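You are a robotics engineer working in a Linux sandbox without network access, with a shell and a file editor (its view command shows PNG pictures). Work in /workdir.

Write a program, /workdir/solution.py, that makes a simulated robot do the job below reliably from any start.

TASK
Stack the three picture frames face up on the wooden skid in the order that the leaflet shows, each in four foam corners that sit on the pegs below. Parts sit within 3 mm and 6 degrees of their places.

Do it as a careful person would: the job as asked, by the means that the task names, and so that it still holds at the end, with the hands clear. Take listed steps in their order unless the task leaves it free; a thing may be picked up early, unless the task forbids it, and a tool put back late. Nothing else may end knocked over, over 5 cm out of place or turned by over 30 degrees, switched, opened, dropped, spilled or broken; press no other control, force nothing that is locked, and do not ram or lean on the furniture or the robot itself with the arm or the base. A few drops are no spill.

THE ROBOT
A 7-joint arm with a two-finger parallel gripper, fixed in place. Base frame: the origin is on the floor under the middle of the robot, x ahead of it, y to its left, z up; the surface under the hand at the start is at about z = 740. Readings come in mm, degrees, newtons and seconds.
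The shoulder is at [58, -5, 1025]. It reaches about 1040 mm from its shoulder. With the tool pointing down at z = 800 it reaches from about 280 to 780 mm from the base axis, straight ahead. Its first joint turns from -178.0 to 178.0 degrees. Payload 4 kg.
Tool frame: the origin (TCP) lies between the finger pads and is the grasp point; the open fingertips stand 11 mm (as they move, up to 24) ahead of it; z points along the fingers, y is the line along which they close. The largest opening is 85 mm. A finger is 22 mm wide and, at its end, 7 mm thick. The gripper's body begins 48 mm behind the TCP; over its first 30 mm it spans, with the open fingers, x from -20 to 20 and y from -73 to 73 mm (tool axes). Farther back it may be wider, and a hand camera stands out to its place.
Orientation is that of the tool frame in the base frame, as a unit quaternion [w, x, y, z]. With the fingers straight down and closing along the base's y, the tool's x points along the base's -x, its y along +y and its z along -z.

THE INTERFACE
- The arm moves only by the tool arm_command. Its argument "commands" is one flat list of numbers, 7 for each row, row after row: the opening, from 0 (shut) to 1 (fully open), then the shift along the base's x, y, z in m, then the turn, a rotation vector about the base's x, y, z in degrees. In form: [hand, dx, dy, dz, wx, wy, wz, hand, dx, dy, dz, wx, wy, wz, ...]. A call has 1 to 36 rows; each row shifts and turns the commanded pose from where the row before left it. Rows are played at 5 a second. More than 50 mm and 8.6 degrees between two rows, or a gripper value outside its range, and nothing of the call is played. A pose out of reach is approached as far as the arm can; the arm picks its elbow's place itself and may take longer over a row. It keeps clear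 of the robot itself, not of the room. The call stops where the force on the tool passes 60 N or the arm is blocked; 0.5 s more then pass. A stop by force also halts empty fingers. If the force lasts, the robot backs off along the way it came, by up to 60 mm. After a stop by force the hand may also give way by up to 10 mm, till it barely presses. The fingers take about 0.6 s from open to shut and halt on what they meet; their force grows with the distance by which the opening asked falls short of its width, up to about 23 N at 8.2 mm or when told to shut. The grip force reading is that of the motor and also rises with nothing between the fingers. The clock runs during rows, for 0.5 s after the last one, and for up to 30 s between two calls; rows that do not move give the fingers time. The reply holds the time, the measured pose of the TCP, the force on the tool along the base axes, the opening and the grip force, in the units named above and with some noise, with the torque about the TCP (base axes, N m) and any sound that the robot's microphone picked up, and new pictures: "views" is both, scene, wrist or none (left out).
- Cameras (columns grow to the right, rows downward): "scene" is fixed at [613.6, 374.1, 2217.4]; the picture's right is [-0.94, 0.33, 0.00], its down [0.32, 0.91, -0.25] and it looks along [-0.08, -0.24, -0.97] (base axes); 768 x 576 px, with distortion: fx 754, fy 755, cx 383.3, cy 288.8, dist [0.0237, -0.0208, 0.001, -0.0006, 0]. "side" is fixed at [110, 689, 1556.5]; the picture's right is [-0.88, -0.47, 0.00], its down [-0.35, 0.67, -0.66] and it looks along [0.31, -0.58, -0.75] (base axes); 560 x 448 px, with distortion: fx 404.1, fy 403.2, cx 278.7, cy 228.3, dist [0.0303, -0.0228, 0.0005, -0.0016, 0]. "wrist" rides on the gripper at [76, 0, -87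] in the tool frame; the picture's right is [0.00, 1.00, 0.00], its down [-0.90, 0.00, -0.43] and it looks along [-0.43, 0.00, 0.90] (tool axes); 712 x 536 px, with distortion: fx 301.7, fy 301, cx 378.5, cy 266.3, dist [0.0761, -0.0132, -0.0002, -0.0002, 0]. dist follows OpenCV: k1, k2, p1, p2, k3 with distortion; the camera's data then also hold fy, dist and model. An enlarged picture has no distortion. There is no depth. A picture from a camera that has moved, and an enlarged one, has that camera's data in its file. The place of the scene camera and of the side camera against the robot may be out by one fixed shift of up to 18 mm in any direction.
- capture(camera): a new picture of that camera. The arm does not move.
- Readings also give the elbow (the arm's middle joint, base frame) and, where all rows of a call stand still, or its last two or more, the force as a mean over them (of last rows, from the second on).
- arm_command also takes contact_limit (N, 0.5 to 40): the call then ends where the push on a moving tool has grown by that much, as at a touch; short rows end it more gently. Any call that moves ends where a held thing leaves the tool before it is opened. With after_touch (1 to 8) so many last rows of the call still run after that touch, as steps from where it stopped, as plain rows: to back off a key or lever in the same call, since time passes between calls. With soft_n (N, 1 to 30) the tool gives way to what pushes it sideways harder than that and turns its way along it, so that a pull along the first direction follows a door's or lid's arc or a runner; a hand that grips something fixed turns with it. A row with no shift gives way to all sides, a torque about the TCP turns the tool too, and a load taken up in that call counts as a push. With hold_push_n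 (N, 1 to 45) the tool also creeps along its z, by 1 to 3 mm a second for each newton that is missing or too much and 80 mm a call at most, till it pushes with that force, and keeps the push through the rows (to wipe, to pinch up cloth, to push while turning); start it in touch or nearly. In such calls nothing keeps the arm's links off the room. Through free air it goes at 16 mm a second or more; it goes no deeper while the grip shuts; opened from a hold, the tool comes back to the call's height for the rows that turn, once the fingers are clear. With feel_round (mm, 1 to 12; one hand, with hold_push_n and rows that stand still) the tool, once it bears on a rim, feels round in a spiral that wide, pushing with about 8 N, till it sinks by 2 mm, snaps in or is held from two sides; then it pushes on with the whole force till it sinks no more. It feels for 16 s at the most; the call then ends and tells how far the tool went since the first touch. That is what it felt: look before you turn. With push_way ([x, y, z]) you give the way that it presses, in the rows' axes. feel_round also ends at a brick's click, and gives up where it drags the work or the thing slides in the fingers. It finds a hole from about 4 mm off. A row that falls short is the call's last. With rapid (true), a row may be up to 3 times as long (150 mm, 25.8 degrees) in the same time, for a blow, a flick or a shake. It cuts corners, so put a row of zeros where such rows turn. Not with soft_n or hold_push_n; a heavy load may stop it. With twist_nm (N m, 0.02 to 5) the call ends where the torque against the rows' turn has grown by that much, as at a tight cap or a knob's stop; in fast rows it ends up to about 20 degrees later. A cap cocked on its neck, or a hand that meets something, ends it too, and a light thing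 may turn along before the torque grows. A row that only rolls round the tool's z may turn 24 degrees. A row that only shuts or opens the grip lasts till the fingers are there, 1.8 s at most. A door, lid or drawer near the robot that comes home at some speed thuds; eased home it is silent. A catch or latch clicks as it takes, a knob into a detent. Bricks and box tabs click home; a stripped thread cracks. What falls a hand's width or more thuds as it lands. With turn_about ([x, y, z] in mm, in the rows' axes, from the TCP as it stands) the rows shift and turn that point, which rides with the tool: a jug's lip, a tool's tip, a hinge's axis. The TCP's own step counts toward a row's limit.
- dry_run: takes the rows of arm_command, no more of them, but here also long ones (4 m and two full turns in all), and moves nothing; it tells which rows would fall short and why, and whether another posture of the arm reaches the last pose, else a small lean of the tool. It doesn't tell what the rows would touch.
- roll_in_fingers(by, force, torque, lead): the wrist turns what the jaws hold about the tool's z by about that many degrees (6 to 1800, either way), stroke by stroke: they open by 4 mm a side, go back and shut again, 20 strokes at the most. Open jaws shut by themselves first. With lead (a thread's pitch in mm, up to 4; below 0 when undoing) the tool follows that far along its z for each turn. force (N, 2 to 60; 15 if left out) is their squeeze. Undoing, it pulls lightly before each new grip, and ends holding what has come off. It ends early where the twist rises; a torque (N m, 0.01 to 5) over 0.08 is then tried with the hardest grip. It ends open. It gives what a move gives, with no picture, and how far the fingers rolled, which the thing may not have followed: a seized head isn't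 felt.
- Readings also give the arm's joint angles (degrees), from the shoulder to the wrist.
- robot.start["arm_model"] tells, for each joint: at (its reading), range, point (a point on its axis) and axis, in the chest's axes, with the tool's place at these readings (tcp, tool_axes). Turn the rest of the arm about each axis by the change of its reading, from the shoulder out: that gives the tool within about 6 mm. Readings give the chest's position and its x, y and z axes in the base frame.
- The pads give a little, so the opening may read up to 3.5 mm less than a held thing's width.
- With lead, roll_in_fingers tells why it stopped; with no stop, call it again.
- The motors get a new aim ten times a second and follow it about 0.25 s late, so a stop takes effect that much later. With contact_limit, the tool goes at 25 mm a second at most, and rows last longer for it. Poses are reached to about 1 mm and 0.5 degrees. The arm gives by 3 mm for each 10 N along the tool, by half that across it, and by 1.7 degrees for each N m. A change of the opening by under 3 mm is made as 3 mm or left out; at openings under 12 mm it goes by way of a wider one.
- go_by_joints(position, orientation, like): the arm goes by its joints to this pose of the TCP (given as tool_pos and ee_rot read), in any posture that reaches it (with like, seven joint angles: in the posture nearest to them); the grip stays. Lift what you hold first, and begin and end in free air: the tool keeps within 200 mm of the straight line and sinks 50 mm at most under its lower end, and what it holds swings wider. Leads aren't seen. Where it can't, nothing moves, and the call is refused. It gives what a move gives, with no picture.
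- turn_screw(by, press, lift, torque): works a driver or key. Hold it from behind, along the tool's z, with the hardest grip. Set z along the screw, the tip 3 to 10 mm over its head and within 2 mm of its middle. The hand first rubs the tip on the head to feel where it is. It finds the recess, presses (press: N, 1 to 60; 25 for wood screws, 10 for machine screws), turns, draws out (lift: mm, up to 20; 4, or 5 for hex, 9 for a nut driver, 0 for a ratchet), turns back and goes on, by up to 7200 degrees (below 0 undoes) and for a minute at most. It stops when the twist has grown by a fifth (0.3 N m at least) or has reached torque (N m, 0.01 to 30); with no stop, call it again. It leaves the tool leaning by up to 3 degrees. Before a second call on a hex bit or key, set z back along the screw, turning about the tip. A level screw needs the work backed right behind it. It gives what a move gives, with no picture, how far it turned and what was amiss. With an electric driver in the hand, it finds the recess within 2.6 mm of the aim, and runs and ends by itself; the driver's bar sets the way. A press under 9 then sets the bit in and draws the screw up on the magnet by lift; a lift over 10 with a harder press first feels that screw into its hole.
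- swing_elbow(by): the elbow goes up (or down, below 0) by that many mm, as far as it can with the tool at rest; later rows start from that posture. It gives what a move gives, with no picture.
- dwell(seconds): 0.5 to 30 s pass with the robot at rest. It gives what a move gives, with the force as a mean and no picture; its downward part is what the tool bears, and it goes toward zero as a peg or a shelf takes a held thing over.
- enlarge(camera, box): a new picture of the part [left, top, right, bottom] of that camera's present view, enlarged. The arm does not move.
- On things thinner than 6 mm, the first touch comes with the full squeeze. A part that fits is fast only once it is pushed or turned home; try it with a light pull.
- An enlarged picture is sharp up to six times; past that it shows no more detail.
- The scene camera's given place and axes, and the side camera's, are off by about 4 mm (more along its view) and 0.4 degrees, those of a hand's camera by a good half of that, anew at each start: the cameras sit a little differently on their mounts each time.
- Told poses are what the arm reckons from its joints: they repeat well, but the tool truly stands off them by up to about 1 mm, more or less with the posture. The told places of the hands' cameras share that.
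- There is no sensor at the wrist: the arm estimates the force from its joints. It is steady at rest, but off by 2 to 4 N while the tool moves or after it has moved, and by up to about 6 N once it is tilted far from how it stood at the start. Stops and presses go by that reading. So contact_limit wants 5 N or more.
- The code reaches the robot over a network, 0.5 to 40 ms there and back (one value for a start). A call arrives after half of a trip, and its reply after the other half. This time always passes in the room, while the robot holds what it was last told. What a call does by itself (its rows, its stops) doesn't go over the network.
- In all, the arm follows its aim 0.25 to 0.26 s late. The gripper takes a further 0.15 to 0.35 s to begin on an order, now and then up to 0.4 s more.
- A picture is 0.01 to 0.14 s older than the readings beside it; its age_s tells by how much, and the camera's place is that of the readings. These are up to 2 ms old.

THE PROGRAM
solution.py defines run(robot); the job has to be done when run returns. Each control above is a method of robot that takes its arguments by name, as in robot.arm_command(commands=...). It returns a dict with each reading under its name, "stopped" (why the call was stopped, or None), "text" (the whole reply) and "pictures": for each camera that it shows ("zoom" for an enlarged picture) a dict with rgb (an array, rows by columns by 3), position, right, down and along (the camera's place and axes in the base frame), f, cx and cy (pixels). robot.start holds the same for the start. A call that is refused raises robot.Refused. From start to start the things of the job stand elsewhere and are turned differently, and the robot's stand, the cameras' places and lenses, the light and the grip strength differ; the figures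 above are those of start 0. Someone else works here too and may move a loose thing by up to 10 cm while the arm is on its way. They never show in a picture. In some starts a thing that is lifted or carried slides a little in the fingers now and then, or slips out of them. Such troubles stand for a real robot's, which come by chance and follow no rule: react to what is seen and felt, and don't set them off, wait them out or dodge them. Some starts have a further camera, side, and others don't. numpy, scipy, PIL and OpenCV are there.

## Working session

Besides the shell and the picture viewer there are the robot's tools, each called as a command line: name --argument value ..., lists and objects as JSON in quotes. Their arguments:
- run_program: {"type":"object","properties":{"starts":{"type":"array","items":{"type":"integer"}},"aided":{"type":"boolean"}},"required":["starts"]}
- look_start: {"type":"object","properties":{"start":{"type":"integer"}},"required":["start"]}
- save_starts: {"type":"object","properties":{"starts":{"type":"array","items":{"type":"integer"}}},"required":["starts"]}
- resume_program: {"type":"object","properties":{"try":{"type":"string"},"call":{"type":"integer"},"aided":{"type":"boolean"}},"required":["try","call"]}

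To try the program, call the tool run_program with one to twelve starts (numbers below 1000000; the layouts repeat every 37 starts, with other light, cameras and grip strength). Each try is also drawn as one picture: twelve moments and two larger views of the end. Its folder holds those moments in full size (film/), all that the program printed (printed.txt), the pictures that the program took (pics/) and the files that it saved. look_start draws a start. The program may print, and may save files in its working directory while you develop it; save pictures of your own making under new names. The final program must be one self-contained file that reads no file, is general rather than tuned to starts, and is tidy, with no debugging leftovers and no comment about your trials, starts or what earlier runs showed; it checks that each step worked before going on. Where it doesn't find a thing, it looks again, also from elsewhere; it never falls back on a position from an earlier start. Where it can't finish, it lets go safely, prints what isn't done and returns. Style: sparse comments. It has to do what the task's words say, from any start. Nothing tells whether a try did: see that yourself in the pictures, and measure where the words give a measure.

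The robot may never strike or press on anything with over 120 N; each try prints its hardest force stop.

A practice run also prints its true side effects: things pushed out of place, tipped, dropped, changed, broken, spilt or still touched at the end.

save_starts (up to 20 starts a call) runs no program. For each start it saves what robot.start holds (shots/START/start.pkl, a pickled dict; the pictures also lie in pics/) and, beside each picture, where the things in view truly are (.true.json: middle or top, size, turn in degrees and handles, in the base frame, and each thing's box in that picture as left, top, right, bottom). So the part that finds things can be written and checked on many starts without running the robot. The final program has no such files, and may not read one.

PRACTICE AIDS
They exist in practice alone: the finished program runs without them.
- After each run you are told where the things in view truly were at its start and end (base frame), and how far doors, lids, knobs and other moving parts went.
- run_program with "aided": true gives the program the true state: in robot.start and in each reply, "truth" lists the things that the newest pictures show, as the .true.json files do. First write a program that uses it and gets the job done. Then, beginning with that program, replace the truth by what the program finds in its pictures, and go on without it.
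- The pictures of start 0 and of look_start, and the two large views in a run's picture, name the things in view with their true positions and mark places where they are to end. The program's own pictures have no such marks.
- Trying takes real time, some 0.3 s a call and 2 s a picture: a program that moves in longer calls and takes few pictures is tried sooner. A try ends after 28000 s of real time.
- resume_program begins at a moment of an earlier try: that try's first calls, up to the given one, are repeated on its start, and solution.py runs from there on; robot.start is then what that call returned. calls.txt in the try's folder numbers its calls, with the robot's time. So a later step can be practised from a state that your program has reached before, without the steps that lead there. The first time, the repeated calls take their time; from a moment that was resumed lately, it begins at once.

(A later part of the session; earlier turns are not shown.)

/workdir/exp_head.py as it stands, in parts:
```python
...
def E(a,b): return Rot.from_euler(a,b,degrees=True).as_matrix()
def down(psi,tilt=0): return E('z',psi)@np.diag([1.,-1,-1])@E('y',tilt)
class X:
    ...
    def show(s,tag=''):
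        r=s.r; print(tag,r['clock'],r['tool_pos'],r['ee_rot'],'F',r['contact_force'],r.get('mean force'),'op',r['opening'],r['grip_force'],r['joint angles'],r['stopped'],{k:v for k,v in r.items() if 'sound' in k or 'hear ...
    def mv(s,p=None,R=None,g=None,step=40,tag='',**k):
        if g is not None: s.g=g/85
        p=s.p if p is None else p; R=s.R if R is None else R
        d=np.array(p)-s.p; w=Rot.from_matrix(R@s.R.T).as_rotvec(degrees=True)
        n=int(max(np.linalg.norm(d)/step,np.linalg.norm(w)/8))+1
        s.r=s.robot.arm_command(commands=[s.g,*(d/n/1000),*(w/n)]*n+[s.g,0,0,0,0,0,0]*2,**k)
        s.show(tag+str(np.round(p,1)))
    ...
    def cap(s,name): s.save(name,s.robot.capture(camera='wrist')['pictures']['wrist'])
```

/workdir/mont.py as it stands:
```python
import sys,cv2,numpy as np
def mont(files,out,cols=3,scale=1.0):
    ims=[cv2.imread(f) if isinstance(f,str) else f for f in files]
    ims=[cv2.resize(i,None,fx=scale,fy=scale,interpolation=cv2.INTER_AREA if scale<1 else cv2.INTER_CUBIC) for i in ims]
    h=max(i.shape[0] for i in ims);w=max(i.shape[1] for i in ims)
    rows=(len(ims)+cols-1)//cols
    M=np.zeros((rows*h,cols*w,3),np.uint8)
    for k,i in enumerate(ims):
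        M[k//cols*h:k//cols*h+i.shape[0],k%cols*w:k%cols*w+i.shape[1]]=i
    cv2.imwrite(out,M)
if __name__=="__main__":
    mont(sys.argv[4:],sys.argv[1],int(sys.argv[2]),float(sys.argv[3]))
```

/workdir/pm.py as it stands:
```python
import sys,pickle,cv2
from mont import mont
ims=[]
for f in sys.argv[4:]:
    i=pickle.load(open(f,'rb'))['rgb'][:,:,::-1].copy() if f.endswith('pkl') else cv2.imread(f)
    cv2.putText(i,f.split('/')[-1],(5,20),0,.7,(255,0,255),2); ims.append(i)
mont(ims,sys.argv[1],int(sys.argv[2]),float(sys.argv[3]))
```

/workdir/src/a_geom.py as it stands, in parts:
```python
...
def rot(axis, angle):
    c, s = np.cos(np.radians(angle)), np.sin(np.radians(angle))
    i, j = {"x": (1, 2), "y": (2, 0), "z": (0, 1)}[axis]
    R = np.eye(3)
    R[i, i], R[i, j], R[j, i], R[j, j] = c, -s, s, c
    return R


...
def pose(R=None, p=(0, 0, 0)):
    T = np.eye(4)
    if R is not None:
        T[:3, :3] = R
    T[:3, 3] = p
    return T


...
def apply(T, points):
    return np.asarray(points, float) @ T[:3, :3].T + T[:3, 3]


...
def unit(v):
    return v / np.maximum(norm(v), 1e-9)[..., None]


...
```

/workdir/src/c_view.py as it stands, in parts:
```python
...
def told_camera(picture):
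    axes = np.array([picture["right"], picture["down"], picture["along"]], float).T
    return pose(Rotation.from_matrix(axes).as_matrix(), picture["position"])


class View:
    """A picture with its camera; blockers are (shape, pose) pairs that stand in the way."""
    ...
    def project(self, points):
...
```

View /workdir/v/b.png

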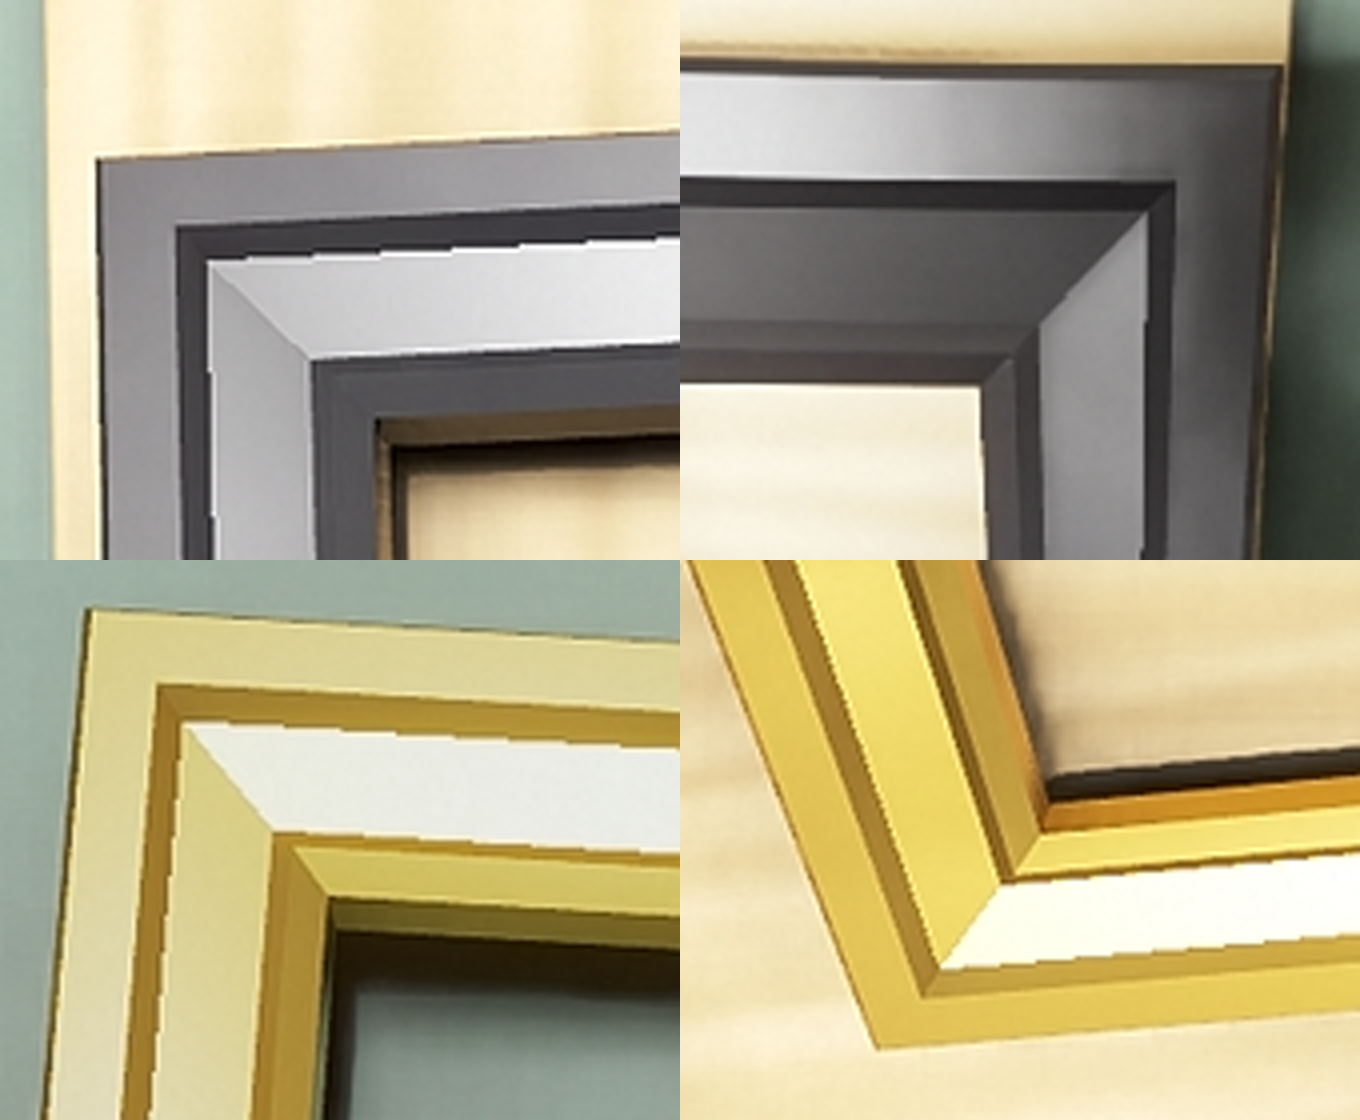

